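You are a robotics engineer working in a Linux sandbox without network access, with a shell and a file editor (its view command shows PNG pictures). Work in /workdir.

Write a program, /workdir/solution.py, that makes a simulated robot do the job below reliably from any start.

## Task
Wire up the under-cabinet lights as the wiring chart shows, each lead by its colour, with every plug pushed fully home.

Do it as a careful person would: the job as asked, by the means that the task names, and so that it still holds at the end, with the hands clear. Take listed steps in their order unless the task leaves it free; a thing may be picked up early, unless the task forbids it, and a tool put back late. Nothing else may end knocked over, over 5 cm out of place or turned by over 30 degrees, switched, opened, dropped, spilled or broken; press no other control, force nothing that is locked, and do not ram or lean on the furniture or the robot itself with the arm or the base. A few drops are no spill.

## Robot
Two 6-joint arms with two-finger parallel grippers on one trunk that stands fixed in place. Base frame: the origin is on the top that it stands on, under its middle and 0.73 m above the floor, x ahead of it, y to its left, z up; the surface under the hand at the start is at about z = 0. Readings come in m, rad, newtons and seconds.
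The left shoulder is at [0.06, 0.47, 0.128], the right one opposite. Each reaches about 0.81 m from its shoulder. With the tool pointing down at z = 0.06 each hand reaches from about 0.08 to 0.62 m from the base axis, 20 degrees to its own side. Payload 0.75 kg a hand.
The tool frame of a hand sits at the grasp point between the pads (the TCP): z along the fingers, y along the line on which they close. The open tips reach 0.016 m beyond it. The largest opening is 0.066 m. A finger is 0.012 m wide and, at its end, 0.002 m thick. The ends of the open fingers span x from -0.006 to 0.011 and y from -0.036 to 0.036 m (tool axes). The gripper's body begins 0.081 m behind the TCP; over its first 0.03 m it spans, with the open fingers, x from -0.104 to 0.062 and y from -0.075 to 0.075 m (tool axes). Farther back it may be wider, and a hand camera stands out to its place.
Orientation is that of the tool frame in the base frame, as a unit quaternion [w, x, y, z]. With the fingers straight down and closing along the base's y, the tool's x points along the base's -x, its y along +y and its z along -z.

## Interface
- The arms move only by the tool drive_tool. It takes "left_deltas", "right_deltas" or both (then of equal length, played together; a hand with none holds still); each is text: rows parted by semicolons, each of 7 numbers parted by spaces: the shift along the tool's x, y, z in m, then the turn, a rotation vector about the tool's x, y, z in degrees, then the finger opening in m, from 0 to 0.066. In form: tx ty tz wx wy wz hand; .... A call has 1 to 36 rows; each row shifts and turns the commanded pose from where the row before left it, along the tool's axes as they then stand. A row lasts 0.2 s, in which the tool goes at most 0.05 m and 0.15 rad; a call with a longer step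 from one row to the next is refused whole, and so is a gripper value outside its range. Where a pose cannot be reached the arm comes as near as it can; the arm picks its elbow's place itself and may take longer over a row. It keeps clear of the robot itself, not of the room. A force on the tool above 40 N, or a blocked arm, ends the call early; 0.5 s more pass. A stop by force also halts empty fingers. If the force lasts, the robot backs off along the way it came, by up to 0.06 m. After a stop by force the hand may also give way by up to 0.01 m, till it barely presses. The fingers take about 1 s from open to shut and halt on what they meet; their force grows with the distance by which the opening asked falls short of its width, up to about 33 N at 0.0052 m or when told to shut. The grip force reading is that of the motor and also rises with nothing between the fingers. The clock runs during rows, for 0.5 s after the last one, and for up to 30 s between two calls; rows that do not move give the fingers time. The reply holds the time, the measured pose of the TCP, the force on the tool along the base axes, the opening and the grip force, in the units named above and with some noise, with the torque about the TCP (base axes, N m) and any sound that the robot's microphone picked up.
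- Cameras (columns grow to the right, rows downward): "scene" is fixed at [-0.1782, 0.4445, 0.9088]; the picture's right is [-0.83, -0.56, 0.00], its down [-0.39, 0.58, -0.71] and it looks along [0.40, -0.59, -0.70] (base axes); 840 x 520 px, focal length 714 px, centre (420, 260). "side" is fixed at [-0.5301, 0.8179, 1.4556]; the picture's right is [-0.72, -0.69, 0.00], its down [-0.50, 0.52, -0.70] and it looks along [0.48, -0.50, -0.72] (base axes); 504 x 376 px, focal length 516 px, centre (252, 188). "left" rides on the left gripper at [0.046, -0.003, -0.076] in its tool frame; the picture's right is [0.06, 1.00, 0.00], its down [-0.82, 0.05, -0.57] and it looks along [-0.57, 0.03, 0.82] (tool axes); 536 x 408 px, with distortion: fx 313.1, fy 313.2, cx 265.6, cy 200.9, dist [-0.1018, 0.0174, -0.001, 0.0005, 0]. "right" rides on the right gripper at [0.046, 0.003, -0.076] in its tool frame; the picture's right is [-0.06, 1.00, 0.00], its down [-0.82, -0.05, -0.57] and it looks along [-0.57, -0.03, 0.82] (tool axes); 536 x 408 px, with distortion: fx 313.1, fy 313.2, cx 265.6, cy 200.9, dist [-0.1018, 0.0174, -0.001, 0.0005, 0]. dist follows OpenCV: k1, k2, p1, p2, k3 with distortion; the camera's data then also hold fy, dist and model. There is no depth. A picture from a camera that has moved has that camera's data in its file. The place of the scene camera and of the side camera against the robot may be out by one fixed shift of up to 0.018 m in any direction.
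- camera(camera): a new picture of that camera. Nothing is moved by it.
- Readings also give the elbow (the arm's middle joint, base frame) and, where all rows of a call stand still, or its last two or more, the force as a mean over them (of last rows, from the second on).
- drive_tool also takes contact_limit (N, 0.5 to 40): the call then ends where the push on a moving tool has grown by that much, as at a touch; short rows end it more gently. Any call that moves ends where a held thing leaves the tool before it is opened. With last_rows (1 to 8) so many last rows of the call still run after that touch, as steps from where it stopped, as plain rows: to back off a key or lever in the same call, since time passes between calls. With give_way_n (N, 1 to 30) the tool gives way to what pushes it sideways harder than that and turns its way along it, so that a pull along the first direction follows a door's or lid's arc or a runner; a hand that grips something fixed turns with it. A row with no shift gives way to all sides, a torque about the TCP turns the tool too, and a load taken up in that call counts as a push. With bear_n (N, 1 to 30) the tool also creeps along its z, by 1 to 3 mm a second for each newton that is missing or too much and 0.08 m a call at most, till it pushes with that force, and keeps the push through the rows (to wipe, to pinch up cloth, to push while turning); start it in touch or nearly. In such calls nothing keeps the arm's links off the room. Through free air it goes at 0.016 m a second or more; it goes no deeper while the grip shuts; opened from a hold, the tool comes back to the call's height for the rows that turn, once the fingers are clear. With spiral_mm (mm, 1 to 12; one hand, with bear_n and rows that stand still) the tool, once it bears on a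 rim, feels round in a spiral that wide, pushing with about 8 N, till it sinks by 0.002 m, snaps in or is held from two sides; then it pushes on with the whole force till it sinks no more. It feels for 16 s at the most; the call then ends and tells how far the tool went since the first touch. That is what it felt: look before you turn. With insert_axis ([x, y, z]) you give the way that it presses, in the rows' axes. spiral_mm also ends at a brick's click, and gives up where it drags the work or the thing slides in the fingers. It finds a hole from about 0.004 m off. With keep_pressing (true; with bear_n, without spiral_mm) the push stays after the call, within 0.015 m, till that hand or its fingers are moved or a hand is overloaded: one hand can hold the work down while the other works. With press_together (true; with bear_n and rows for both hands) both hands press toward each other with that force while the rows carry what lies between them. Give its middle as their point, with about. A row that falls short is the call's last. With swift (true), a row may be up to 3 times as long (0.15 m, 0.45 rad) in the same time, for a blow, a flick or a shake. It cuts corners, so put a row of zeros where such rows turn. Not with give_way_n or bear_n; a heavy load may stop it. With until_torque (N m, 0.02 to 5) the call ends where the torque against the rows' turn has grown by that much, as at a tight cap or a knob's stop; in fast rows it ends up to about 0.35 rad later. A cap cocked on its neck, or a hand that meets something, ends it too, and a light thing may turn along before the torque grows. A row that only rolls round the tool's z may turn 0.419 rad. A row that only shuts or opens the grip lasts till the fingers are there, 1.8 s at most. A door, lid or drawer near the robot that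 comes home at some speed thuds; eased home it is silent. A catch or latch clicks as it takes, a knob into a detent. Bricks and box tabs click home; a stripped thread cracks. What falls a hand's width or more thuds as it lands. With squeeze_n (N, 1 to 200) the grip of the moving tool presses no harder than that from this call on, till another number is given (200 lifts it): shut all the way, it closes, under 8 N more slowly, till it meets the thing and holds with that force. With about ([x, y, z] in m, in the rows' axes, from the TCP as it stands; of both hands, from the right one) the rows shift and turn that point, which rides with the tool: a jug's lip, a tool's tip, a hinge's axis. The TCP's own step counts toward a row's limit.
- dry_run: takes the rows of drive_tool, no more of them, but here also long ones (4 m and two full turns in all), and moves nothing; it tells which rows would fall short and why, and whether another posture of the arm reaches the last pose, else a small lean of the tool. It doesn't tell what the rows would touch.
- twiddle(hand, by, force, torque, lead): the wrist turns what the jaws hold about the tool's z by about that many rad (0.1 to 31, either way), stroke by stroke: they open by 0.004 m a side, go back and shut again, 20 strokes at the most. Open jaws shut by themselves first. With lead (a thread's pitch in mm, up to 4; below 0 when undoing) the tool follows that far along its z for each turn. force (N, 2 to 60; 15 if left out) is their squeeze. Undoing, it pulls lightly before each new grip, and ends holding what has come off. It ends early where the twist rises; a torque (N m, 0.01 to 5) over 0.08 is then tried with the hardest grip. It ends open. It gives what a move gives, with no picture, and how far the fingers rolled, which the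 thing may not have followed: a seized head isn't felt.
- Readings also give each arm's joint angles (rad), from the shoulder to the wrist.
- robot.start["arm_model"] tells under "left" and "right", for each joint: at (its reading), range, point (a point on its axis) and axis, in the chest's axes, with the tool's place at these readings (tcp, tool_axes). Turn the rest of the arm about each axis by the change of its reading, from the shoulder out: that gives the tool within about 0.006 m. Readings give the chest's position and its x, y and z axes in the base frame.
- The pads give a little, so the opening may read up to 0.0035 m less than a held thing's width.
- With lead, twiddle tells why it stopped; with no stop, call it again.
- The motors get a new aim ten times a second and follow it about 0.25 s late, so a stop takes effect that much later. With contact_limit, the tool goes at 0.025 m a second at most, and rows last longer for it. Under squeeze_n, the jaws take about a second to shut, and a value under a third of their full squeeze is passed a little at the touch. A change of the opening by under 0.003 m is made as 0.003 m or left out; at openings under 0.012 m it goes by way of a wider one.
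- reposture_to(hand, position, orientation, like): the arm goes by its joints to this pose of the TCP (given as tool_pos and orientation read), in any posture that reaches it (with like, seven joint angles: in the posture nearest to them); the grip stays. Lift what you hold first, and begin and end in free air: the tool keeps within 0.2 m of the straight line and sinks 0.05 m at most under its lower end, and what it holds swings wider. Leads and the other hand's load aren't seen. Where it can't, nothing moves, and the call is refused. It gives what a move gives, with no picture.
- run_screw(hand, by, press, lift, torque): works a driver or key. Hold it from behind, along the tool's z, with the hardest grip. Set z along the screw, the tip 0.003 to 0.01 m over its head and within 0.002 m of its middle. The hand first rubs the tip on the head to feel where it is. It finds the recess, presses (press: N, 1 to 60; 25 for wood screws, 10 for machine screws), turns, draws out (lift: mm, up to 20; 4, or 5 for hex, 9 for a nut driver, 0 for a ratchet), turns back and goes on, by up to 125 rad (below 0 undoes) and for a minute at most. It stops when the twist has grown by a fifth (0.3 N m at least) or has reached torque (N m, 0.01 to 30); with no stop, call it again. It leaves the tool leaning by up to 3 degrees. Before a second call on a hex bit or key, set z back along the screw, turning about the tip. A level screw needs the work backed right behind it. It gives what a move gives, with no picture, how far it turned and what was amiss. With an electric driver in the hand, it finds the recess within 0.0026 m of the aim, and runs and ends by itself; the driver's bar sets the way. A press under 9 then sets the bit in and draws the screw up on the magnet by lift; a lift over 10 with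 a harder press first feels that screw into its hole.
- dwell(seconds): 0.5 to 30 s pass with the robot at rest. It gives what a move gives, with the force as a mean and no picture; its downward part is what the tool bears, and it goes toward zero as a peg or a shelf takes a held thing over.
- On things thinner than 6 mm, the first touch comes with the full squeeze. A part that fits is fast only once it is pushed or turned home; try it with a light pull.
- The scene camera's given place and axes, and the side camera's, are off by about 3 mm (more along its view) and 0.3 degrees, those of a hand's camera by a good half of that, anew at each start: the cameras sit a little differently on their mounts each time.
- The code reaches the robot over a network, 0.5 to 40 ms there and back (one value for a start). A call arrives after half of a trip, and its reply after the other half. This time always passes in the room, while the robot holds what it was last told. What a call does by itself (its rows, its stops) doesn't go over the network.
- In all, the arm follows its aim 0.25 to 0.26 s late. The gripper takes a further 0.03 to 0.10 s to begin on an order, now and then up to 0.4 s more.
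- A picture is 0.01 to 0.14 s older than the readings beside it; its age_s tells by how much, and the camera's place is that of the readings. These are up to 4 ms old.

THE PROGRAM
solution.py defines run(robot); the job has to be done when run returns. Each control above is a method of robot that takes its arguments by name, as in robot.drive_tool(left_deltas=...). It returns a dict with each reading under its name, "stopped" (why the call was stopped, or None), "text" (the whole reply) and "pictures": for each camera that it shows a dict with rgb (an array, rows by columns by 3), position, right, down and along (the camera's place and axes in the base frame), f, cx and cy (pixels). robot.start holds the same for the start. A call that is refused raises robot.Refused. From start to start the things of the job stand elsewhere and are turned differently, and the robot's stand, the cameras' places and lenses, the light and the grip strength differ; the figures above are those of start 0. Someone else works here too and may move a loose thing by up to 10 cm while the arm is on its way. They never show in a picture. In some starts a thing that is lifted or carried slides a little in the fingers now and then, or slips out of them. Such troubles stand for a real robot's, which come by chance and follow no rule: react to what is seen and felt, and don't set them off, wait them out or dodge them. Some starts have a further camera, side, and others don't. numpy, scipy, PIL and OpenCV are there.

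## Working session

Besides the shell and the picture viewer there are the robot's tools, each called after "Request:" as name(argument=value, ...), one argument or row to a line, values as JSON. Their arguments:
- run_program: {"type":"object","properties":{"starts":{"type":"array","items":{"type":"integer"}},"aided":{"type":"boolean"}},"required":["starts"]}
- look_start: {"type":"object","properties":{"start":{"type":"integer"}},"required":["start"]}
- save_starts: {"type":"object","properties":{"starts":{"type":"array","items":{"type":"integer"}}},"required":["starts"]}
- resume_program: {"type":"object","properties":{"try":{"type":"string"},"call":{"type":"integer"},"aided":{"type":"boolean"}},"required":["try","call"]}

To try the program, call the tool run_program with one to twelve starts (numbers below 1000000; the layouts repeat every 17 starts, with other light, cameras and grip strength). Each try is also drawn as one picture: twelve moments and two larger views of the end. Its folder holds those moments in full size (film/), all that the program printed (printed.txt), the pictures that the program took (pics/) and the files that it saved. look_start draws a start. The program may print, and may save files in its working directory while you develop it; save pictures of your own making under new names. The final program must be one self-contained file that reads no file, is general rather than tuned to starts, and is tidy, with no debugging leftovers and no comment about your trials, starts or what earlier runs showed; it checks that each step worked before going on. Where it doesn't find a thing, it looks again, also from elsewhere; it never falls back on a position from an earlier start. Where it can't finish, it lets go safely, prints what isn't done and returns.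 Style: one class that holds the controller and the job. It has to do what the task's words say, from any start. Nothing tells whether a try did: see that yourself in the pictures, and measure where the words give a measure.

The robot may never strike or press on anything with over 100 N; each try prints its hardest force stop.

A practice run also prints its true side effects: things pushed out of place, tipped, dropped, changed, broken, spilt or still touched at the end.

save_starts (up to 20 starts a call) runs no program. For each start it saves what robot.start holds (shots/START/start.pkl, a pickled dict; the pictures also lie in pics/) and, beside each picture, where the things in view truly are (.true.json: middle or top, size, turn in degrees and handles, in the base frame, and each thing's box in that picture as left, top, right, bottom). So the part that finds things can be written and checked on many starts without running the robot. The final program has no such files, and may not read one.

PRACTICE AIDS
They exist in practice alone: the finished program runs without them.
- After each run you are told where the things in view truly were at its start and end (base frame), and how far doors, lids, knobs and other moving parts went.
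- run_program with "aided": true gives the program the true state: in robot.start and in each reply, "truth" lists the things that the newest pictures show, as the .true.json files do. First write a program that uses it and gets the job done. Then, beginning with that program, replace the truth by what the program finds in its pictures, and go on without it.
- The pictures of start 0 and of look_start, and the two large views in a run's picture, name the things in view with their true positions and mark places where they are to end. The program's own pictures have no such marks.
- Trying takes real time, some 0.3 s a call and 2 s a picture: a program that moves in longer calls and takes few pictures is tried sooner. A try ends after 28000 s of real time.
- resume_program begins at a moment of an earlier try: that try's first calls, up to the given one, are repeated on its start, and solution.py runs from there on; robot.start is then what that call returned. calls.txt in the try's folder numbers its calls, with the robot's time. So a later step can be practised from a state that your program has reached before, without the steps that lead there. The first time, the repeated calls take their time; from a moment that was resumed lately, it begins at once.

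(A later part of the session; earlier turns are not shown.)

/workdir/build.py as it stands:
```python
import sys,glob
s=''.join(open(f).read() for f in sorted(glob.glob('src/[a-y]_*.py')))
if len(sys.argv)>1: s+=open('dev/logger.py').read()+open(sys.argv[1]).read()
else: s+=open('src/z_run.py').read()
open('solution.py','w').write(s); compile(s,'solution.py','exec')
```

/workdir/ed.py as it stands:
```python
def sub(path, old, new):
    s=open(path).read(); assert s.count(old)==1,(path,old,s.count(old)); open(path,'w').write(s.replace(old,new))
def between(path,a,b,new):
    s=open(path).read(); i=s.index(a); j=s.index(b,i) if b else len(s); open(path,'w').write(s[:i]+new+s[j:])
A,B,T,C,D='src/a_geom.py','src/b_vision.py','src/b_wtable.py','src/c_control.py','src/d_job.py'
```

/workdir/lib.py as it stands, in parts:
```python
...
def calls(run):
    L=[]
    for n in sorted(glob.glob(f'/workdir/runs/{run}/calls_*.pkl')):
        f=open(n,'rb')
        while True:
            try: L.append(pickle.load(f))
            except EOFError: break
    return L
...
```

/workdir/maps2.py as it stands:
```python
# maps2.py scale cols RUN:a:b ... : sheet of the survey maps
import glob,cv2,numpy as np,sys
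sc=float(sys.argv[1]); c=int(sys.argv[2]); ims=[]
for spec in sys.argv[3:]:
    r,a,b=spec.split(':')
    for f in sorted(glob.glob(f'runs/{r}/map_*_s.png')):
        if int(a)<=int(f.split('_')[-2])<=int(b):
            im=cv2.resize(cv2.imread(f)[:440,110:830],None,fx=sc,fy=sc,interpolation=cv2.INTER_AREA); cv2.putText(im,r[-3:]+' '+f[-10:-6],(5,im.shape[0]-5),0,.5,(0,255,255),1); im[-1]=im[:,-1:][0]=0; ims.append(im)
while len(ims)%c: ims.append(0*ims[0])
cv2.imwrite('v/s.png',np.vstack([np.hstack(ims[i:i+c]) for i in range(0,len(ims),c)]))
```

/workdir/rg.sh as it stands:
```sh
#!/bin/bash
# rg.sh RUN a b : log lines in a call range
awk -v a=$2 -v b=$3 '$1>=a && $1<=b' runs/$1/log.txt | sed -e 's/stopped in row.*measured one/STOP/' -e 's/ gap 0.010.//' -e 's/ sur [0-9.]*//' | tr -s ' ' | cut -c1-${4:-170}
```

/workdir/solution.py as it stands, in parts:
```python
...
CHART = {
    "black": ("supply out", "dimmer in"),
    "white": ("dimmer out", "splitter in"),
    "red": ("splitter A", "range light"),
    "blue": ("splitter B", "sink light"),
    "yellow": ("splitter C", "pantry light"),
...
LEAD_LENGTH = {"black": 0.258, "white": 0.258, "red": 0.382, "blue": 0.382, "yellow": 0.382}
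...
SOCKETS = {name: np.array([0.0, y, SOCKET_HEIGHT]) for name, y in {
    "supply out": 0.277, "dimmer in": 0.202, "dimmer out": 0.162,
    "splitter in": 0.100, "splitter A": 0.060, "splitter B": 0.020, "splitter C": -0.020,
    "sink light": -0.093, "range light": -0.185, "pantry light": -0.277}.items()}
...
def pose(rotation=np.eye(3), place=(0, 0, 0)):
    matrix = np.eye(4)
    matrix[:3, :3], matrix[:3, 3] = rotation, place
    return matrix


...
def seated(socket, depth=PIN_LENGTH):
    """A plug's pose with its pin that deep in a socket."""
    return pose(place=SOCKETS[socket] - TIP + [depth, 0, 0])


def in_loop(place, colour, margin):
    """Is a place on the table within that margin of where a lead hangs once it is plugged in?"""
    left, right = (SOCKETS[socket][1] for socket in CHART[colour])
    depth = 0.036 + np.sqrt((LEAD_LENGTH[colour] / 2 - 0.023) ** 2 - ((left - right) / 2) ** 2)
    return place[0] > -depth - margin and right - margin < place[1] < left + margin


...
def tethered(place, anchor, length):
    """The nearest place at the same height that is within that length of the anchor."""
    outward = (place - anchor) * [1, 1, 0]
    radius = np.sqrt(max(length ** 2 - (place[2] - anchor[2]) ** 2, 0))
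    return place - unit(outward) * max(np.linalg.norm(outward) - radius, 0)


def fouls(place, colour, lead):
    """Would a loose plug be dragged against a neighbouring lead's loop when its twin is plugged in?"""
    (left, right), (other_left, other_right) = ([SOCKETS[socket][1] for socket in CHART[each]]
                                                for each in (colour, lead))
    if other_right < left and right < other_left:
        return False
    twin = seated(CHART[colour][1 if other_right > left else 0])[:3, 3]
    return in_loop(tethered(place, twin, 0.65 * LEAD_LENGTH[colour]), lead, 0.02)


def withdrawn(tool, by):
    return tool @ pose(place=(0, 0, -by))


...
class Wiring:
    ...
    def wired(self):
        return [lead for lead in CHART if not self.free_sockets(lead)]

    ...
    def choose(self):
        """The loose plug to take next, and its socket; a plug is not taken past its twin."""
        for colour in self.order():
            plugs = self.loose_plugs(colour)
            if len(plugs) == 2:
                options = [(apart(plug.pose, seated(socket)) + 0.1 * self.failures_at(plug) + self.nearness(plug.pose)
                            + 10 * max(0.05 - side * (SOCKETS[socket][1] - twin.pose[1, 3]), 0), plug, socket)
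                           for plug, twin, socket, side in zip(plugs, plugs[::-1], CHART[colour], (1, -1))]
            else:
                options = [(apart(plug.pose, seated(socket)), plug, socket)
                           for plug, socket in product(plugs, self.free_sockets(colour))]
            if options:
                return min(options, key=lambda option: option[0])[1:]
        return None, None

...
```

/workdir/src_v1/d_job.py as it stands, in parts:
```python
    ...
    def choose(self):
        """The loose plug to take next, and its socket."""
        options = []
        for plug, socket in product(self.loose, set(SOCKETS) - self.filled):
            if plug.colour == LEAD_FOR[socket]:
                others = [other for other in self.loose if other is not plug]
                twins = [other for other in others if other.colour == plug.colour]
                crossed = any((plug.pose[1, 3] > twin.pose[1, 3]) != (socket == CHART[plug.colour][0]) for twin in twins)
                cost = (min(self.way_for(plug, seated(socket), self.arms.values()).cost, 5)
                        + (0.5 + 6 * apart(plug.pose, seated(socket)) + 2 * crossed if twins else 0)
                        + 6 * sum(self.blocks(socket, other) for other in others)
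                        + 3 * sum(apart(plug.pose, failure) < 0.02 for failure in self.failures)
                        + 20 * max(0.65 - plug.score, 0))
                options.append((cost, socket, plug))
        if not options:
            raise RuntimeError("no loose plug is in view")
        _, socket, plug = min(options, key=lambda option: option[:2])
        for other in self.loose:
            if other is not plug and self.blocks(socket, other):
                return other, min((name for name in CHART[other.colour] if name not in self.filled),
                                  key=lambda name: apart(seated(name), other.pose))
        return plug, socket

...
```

```bash
cd /workdir; for d in runs/032_*; do echo "== $d: $(grep -c DRAW $d/log.txt) draws; $(grep END $d/log.txt)"; grep -E "TROUBLE|SNAG|PRESS|PULL|OVER .* True" $d/log.txt | cut -c1-110; grep -E "DRAW (white|black)|CHOOSE (white|black)" $d/log.txt | awk '{ if ($2=="DRAW") printf "D:%s ", $3; else printf "%s%s ", substr($3,1,1),$4 }'; echo; done; python3 - <<'EOF'
import glob,re
v=[float(l.split()[-1]) for f in glob.glob('runs/032_*/log.txt') for l in open(f) if ' OVER ' in l]
print(sorted(v)[-15:],len(v))
EOF
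```

```text
== runs/032_start408: 4 draws; END 10 10 calls 731 clock 998.7 cpu 132
376 OVER blue True 0.176
669 OVER black True 0.328
w(-156,243,-18) D:black w(-158,248,-18) w(-88,231,60) b(-211,224,-21) b(-142,155,-93) 
== runs/032_start409: 3 draws; END 10 10 calls 747 clock 1013.8 cpu 159
657 OVER black True 0.258
w(-94,244,-24) D:black w(-94,243,-24) D:black w(-94,244,-24) w(-77,224,51) b(-210,228,-21) b(-127,167,-15) 
== runs/032_start410: 4 draws; END 10 10 calls 706 clock 947.6 cpu 128
354 OVER blue True 0.291
w(-193,213,-12) D:black w(-194,214,-9) w(-108,240,72) b(-209,186,6) D:black b(-101,223,12) b(-89,298,51) 
== runs/032_start411: 6 draws; END 10 10 calls 832 clock 1097.5 cpu 143
449 OVER blue True 0.182
692 OVER white True 0.169
773 OVER black True 0.174
w(-34,276,-9) D:black w(-36,276,-9) D:white w(-103,144,-3) w(-79,72,-42) b(-111,253,-24) b(-103,177,-57) 
== runs/032_start412: 4 draws; END 10 10 calls 702 clock 932.4 cpu 119
361 OVER blue True 0.170
505 OVER white True 0.127
w(-34,193,-3) D:black w(-33,193,-3) w(-55,205,36) b(-188,236,15) b(-130,319,78) 
== runs/032_start413: 3 draws; END 10 10 calls 659 clock 886.3 cpu 125
320 OVER blue True 0.319
606 OVER black True 0.189
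w(-76,295,-3) D:black w(-75,295,0) w(-143,272,87) b(-131,239,-15) b(-80,181,-42) 
== runs/032_start414: 4 draws; END 10 10 calls 744 clock 1022.4 cpu 141
429 OVER blue True 0.143
w(-74,227,18) D:black w(-75,227,18) w(-86,230,57) b(-123,310,3) b(-100,342,66) 
== runs/032_start415: 5 draws; END 10 10 calls 841 clock 1194.3 cpu 192
158 TROUBLE in follow stopped in row 5 (right hand): the force on the tool passed its limit at 40 N (the readi
D:black w(-60,152,9) w(-62,197,39) b(-120,243,9) b(-101,314,60) 
== runs/032_start416: 3 draws; END 10 10 calls 700 clock 922.9 cpu 129
312 OVER blue True 0.186
487 PRESS splitter in
646 OVER black True 0.173
w(-45,272,-18) D:black w(-44,272,-18) w(-93,279,72) b(-91,248,-18) b(-92,180,-51) 
== runs/032_start417: 6 draws; END 10 10 calls 826 clock 1106.6 cpu 147
119 OVER red True 0.714
448 OVER blue True 0.179
w(-92,252,9) D:black w(-93,253,12) w(-92,236,60) b(-206,203,6) D:black b(-101,221,6) b(-85,295,48) 
== runs/032_start418: 2 draws; END 10 10 calls 630 clock 836.4 cpu 125
D:black w(-133,209,-21) w(-81,227,54) b(-107,303,-15) b(-82,340,57) 
== runs/032_start419: 3 draws; END 10 10 calls 675 clock 885.2 cpu 123
318 OVER blue True 0.183
456 OVER white True 0.181
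w(-205,230,-27) D:black w(-204,231,-24) w(-140,274,90) b(-89,196,27) b(-91,292,51) 
[0.17, 0.173, 0.174, 0.176, 0.179, 0.181, 0.182, 0.183, 0.186, 0.189, 0.258, 0.291, 0.319, 0.328, 0.714] 120
```

```bash
cd /workdir; python3 - <<'EOF'
import glob,re,cv2,numpy as np
ims=[]
for f in sorted(glob.glob('runs/032_*/log.txt')):
    last=None
    for l in open(f):
        if ' SURVEY ' in l: last=int(l.split()[0])
        if ' OVER ' in l and 'True' in l:
            im=cv2.imread(f.replace('log.txt','map_%04d_s.png'%last))[:330,130:730]; im=cv2.resize(im,None,fx=.55,fy=.55,interpolation=cv2.INTER_AREA)
            cv2.putText(im,f[14:17]+' '+l.split()[0]+' '+l.split()[2],(5,im.shape[0]-5),0,.5,(0,255,255),1); im[-1]=0; im[:,-1]=0; ims.append(im)
while len(ims)%4: ims.append(0*ims[0])
cv2.imwrite('v/s.png',np.vstack([np.hstack(ims[i:i+4]) for i in range(0,len(ims),4)]))
EOF
./rg.sh 032_start415 140 175 180
```

```text
140 move r to [-62.6 239.5 35.0] err [-0.6 0.1 -0.7] F [12.4 17.1 -1.4] gap 0.0299 sag [0.8 -22.7 5.6 6.7 -3.3 0.3]
141 move r to [-62.6 239.5 29.5] err [1.1 2.4 4.1] F [ -9.4 -13.3 -1.1] gap 0.0299 sag [1.1 -22.4 13.3 4.2 -4.5 2.6]
142 move r to [-62.6 239.5 28.0] err [-1.7 -0.6 -2.4] F [-3.7 -6.9 0.5] gap 0.0299 sag [1.1 -22.4 13.3 4.2 -4.5 2.6]
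143 move r to [-62.6 239.5 26.5] err [-0.3 0.3 1.0] F [-6.9 -8.9 0.9] gap 0.0299 sag [1.1 -22.4 13.3 4.2 -4.5 2.6]
144 move r to [-62.6 239.5 25.0] err [-0.9 -0.6 -0.6] F [-5.7 -8.7 1.3] gap 0.0299 sag [1.1 -22.4 13.3 4.2 -4.5 2.6]
145 move r to [-62.6 239.5 23.5] err [-0.6 -0.7 0.7] F [-0.3 0. 1.6] gap 0.0299 sag [1.1 -22.4 13.3 4.2 -4.5 2.6]
146 move r to [-62.6 239.5 22.0] err [-0.1 -0.7 2.0] F [-1.3 -1.8 2.3] gap 0.0299 sag [1.1 -22.4 13.3 4.2 -4.5 2.6]
147 move r to [-62.6 239.5 20.5] err [-0.0 -0.8 -0.1] F [3.3 3.7 3.3] gap 0.0299 sag [1.1 -22.4 13.3 4.2 -4.5 2.6]
148 move r to [-62.6 239.5 19.0] err [0.0 -0.2 0.6] F [-0.8 -0.5 2.1] gap 0.0299 sag [1.1 -22.4 13.3 4.2 -4.5 2.6]
149 move r to [-62.6 239.5 17.5] err [-0.3 -1.0 -1.1] F [4.2 6.3 6.5] gap 0.0299 sag [1.1 -22.4 13.3 4.2 -4.5 2.6]
151 haul [-62.3 239.1 43.8] lag [-0.4 -50.5 27.7 1.6 -18.6 -0.6] F [ 2. 2.1 -5.2] gap 0.0014
152 haul [-63.2 218.4 70.3] lag [-4.0 -38.9 15.7 6.7 -9.2 -5.9] F [11.3 16.5 0.1] gap 0.0014
153 haul [-62.6 199.0 96.4] lag [-6.1 -34.6 12.2 9.7 2.6 -8.6] F [10.8 13.3 -1.5] gap 0.0014
154 haul [-63.3 177.2 121.0] lag [-4.0 -32.3 10.6 8.3 0.1 -10.0] F [ 8.5 10. 0.1] gap 0.0014
155 haul [-60.2 155.0 146.0] lag [-1.7 -26.7 0.5 4.4 6.7 -7.1] F [ 9.1 11.1 -0.1] gap 0.0014
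156 haul [-60.9 135.7 170.3] lag [-0.4 -29.0 1.9 7.4 1.8 0.6] F [10.1 10.7 2. ] gap 0.0014
157 haul [-57.3 114.4 188.3] lag [5.7 -47.6 8.6 3.4 -3.8 -2.3] F [13.1 12.3 -2.3] gap 0.0014
158 TROUBLE in follow STOP
159 haul [-68.4 248.2 49.3] lag [-3.7 6.8 16.1 3.2 -7.1 4.8] F [0.5 0.7 3.8] gap 0.0014
159 move r to [-62.6 239.5 35.0] err [-5.8 8.7 14.3] F [0.5 0.7 3.8] gap 0.0014 sag [-2.1 -16.1 5.7 2.2 -3.7 1.6]
160 haul [-63.3 240.1 32.3] lag [-9.4 0.1 15.4 4.6 -11.4 -0.3] F [ -8.4 -12.8 -0.6] gap 0.0014
160 move r to [-62.6 239.5 29.5] err [-0.7 0.6 2.8] F [ -8.4 -12.8 -0.6] gap 0.0014 sag [-4.4 -13.7 6.7 6.2 -5.9 -1.9]
161 haul [-62.7 240.4 29.6] lag [-9.7 2.4 12.6 10.6 -3.7 -6.8] F [2.3 4. 1.9] gap 0.0014
161 move r to [-62.6 239.5 28.0] err [-0.1 1.0 1.6] F [2.3 4. 1.9] gap 0.0014 sag [-4.4 -13.7 6.7 6.2 -5.9 -1.9]
162 haul [-62.3 240.8 31.4] lag [-9.7 3.4 10.7 10.6 -9.8 -6.8] F [ -9.2 -14.1 -0.7] gap 0.0014
162 move r to [-62.6 239.5 26.5] err [0.3 1.4 4.9] F [ -9.2 -14.1 -0.7] gap 0.0014 sag [-4.4 -13.7 6.7 6.2 -5.9 -1.9]
163 haul [-62.3 240.8 28.2] lag [-9.7 2.5 18.7 10.6 -9.8 -5.8] F [-3.8 -4.7 0.5] gap 0.0014
163 move r to [-62.6 239.5 25.0] err [0.3 1.4 3.2] F [-3.8 -4.7 0.5] gap 0.0014 sag [-4.4 -13.7 6.7 6.2 -5.9 -1.9]
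166 move r to [-62.4 239.7 71.1] err [0.8 1.8 4.8] F [ -9.7 -14. -2.1] gap 0.0245 sag [-4.4 -14.7 15.7 5.1 -10.5 -2.1]
168 move r to [-190.0 180.0 180.0] err [-2.4 -1.1 0.3] F [ 6.2 11.7 1.7] gap 0.0659 sag [-7.3 -8.2 6.7 7.0 -5.2 -0.7]
169 RESYNC
170 look r 1 sh 0.90 sup 283
171 move r to [-200.3 300.5 177.3] err [1.9 -2.2 -10.9] F [ -6.6 -14. -4.2] gap 0.0659 sag [-2.9 -8.2 -2.3 2.4 3.8 3.0]
172 look r 1 sh 0.90 sup 157
173 move r to [-190.0 -120.0 180.0] err [-2.0 -1.7 1.0] F [4.1 2.4 1.7] gap 0.0659 sag [-1.9 -1.1 -6.1 3.3 2.6 0.7]
174 look r 1 sh 0.86 sup 253
174 SURVEY bla(-127,302,6)0.87 bla(-120,241,9)0.85 blu(-47,64,-63)0.84 blu(-8,65,-69)0.65 red(-63,-186,18)0.89 red(-46,-235,18)0.77 whi(-66,203,9)0.76 whi(-60,151,9)0.71 yel(-221,-
174 CHOOSE red (-63,-186,18) splitter A
175 move r to [-96.5 209.9 130.0] err [-1.4 -0.1 -9.8] F [-6.3 -9.4 -1.5] gap 0.0659 sag [-1.8 -10.1 -6.9 -0.5 1.0 1.6]
```

View /workdir/v/s.png

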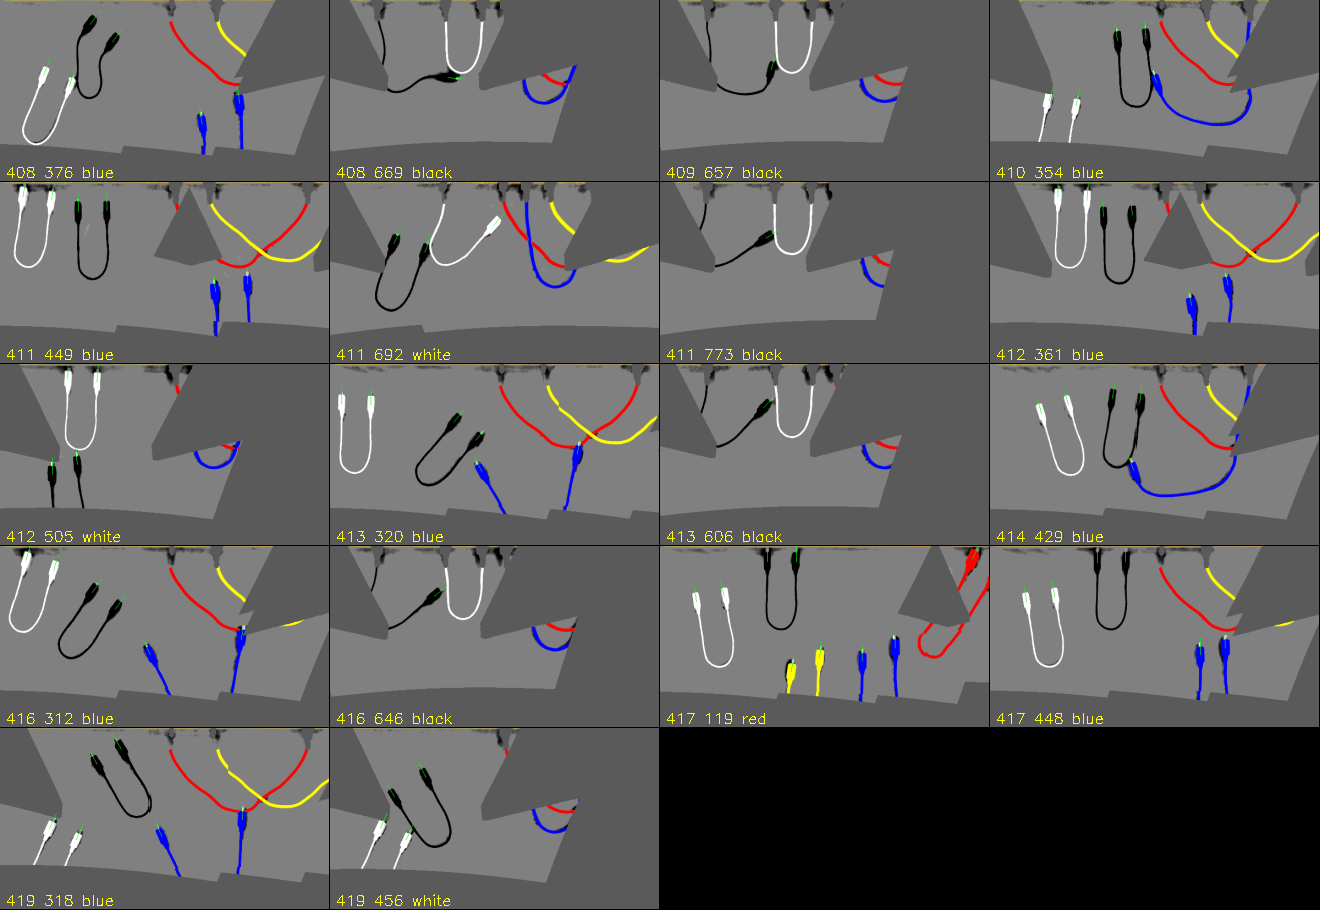

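```bash
cd /workdir; grep -E "CHOOSE|DRAW|SURVEY" runs/032_start415/log.txt | head -14 | cut -c1-260; python3 - <<'EOF'
from lib import *
L=calls('032_start415')
for i in (156,157,158,159):
    print(i,L[i][0]); print('  ',L[i][1].get('right_deltas','')[:700]); o=L[i][2]; print('  ',o['right_joint angles'],o['right_tool_pos'],o['right_force'],o['right_wrist_torque'],o['stopped'])
print(L[158][2]['text'][-900:])
EOF
python3 maps2.py 0.7 2 032_start415:100:230
```

```text
15 SURVEY bla(-131,77,-6)0.84 bla(-139,26,-6)0.72 blu(-38,95,15)0.88 blu(-23,45,15)0.88 red(-63,-186,18)0.89 red(-45,-234,18)0.71 whi(-67,203,9)0.79 whi(-59,152,9)0.76 yel(-40,-83,-9)0.89 yel(-49,-134,-9)0.84
15 CHOOSE red (-63,-186,18) splitter A
18 DRAW yellow (-40,-83,-9) cable 243 ideal 191 [-222.9 -68.2 16.0] -> [-375.9 -37.6 16.0] right tilt 0 [3.7 0.0 10.0] cost 0.0 crowd 0.0
60 SURVEY bla(-132,77,-9)0.85 bla(-138,25,-9)0.72 blu(-24,45,15)0.88 blu(-38,95,15)0.87 red(-63,-186,18)0.89 red(-45,-234,18)0.61 whi(-66,203,9)0.79 whi(-59,152,9)0.75 yel(-220,-143,-24)0.97 yel(-205,-85,-27)0.93
60 CHOOSE red (-63,-186,18) splitter A
63 DRAW black (-132,77,-9) cable 179 ideal 129 [-252.5 76.4 16.0] -> [-241.0 263.7 16.0] right tilt 0 [3.7 0.0 10.0] cost 0.0 crowd 0.0
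134 SURVEY bla(-128,302,6)0.86 bla(-119,242,9)0.85 blu(-12,62,-63)0.71 blu(-5,89,-78)0.58 red(-63,-186,18)0.88 red(-45,-234,18)0.61 whi(-65,204,9)0.75 whi(-61,152,9)0.68 yel(-220,-143,-24)0.97 yel(-206,-84,-27)0.93
134 CHOOSE red (-63,-186,18) splitter A
137 DRAW blue (-5,89,-78) cable 243 ideal 191 [-62.6 239.5 16.0] -> [-377.0 43.7 16.0] right tilt 0 [3.7 0.0 10.0] cost 0.2 crowd 0.0
174 SURVEY bla(-127,302,6)0.87 bla(-120,241,9)0.85 blu(-47,64,-63)0.84 blu(-8,65,-69)0.65 red(-63,-186,18)0.89 red(-46,-235,18)0.77 whi(-66,203,9)0.76 whi(-60,151,9)0.71 yel(-221,-142,-24)0.89 yel(-206,-84,-27)0.87
174 CHOOSE red (-63,-186,18) splitter A
177 DRAW blue (-8,65,-69) cable 243 ideal 191 [-90.2 228.3 16.0] -> [-409.0 3.7 16.0] right tilt 0 [3.7 0.0 10.0] cost 0.1 crowd 0.1
240 SURVEY bla(-127,302,6)0.87 bla(-121,243,9)0.87 blu(-205,-9,-3)0.90 blu(-256,-48,-9)0.75 red(-46,-234,21)0.87 red(-63,-185,18)0.86 whi(-66,203,9)0.79 whi(-60,152,9)0.75 yel(-220,-143,-24)0.97 yel(-205,-85,-27)0.95
240 CHOOSE red (-63,-185,18) splitter A
156 drive_tool
   0.003017 -0.005706 -0.008641 -0.023123 -0.030766 -0.019185 0.000000;0.003366 -0.003684 -0.008406 -0.325490 0.183036 -0.052919 0.000000;0.002933 -0.004783 -0.008421 0.005653 0.049968 -0.064531 0.000000;0.000000 0.000000 0.000000 0.000000 0.000000 0.000000 0.000000
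   [0.834, 0.497, 0.0, 1.051, 0.045, 1.569, 0.365] [0.3897, -0.0933, 0.1711] [10.1, 10.7, 2.0] [-0.13, -0.03, -0.02] None
157 drive_tool
   0.002520 -0.006993 -0.008633 0.385545 -0.154743 -0.053071 0.000000;0.002789 -0.005340 -0.008613 0.052703 -0.125843 0.110474 0.000000;0.002760 -0.005348 -0.008615 0.052963 -0.125868 0.110381 0.000000;0.000000 0.000000 0.000000 0.000000 0.000000 0.000000 0.000000
   [0.801, 0.456, 0.0, 1.058, 0.04, 1.618, 0.346] [0.3933, -0.1146, 0.189] [13.1, 12.3, -2.3] [-0.1, 0.23, 0.01] None
158 drive_tool
   0.001867 -0.004711 -0.004679 0.079921 0.207491 0.058064 0.000000;0.002746 -0.003418 -0.008137 -0.095250 -0.260550 -0.147884 0.000000;0.003123 -0.002189 -0.008161 -0.440399 -0.144814 -0.177897 0.000000;0.002700 -0.003318 -0.008190 -0.094736 -0.262527 -0.154641 0.000000;0.000000 0.000000 0.000000 0.000000 0.000000 0.000000 0.000000
   [0.773, 0.442, 0.0, 1.072, 0.042, 1.656, 0.319] [0.3952, -0.1319, 0.1913] [-4.9, -5.4, -6.7] [0.17, -0.12, -0.02] stopped in row 5 (right hand): the force on the tool passed its limit at 40 N (the readings are from after the stop); the commanded pose is now the measured one
159 drive_tool
   -0.004548 0.015698 0.003461 -0.706537 -1.567913 -0.359854 0.000000;-0.004075 0.010999 0.011369 -0.494379 -0.052777 -0.028433 0.000000;-0.004533 0.009584 0.011461 -0.115947 -0.187156 -0.008981 0.000000;-0.004493 0.009561 0.011495 -0.115011 -0.187342 -0.009894 0.000000;-0.004452 0.009539 0.011528 -0.114161 -0.187522 -0.010877 0.000000;-0.004411 0.009516 0.011561 -0.113394 -0.187691 -0.011939 0.000000;-0.004369 0.009493 0.011593 -0.112707 -0.187842 -0.013097 0.000000;-0.004327 0.009469 0.011625 -0.112097 -0.187973 -0.014373 0.000000;-0.004285 0.009446 0.011657 -0.111562 -0.188076 -0.015801 0.000000;-0.004242 0.009421 0.011688 -0.111097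 -0.188148 -0.017431 0.000000;-0.004198 0.009396 0.011718 -0
   [0.97, 0.915, 0.0, 0.705, 0.049, 1.463, 0.496] [0.3826, 0.0189, 0.0503] [0.5, 0.7, 3.8] [-0.15, 0.09, 0.01] None
t_force: [0.9, -0.8, -0.5]
left_wrist_torque: [-0.02, -0.01, -0.01]
left_opening: 0.0661
left_gripper_force: 0.1
left_joint angles: [0.192, -0.3, 0.0, 1.637, 0.0, 1.803, 0.19]
left_elbow: [0.0289, 0.4761, 0.432]
right_tool_pos: [0.3952, -0.1319, 0.1913]
right_orientation: [-0.023, -0.225, 0.974, 0.01]
right_force: [-4.9, -5.4, -6.7]
right_wrist_torque: [0.17, -0.12, -0.02]
right_opening: 0.0014
right_gripper_force: 33.0
right_joint angles: [0.773, 0.442, 0.0, 1.072, 0.042, 1.656, 0.319]
right_elbow: [0.19, -0.343, 0.3739]
right joints allow a turn about the tool's z of: [2.618, -3.316]
chest position: [-0.0, 0.0001, 0.1282]
chest axes: [[1.0, 0.0, -0.0001], [0.0, 1.0, 0.0], [0.0001, 0.0, 1.0]]
stops so far: 1, the hardest at 40 N
stopped in row 5 (right hand): the force on the tool passed its limit at 40 N (the readings are from after the stop); the commanded pose is now the measured one
```

View /workdir/v/s.png

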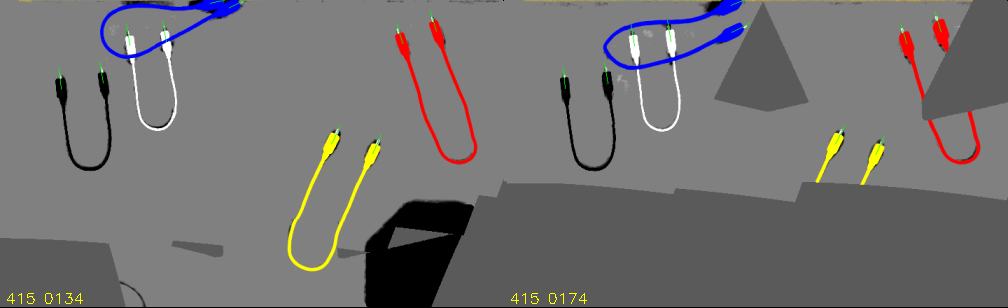

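```bash
cd /workdir; cat > p2.py <<'EOF'
from ed import *
between(A,'def fouls(place, colour, lead):','def withdrawn(','''def side_of(lead, colour):
    """1 if a lead comes to hang wholly to the left of another, -1 if wholly to its right, else 0."""
    (left, right), (other_left, other_right) = ([SOCKETS[socket][1] for socket in CHART[each]]
                                                for each in (lead, colour))
    return int(right > other_left) - int(left < other_right)


def fouls(place, colour, lead):
    """Would a loose plug be dragged against a neighbouring lead's loop when its twin is plugged in?"""
    side = side_of(lead, colour)
    twin = seated(CHART[colour][max(side, 0)])[:3, 3]
    return side != 0 and in_loop(tethered(place, twin, 0.65 * LEAD_LENGTH[colour]), lead, 0.02)


''')
sub(D,'''        """The loose plug to take next, and its socket; a plug is not taken past its twin."""
''','''        """The loose plug to take next, and its socket.

        A plug is not taken past its twin, and the one beside a hanging lead goes first: the twin springs outward."""
''')
sub(D,'''                            + 10 * max(0.05 - side * (SOCKETS[socket][1] - twin.pose[1, 3]), 0), plug, socket)
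''','''                            + 10 * max(0.05 - side * (SOCKETS[socket][1] - twin.pose[1, 3]), 0)
                            + 0.3 * any(side_of(lead, colour) == -side for lead in self.wired()), plug, socket)
''')
EOF
python3 p2.py; cp -r src src_v13; python3 build.py; python3 - <<'EOF'
import solution as s, numpy as np
print([[s.side_of(l,c) for c in s.CHART] for l in s.CHART])
print(s.fouls(np.array([-.2,.12,0]),'black','white'),s.fouls(np.array([-.1,.25,0]),'black','white'),s.fouls(np.array([-.12,.33,0]),'white','black'))
EOF
python3 build.py dev/full.py
```

```text
[[0, 1, 1, 1, 1], [-1, 0, 1, 1, 1], [-1, -1, 0, 0, 0], [-1, -1, 0, 0, 0], [-1, -1, 0, 0, 0]]
True False True
```

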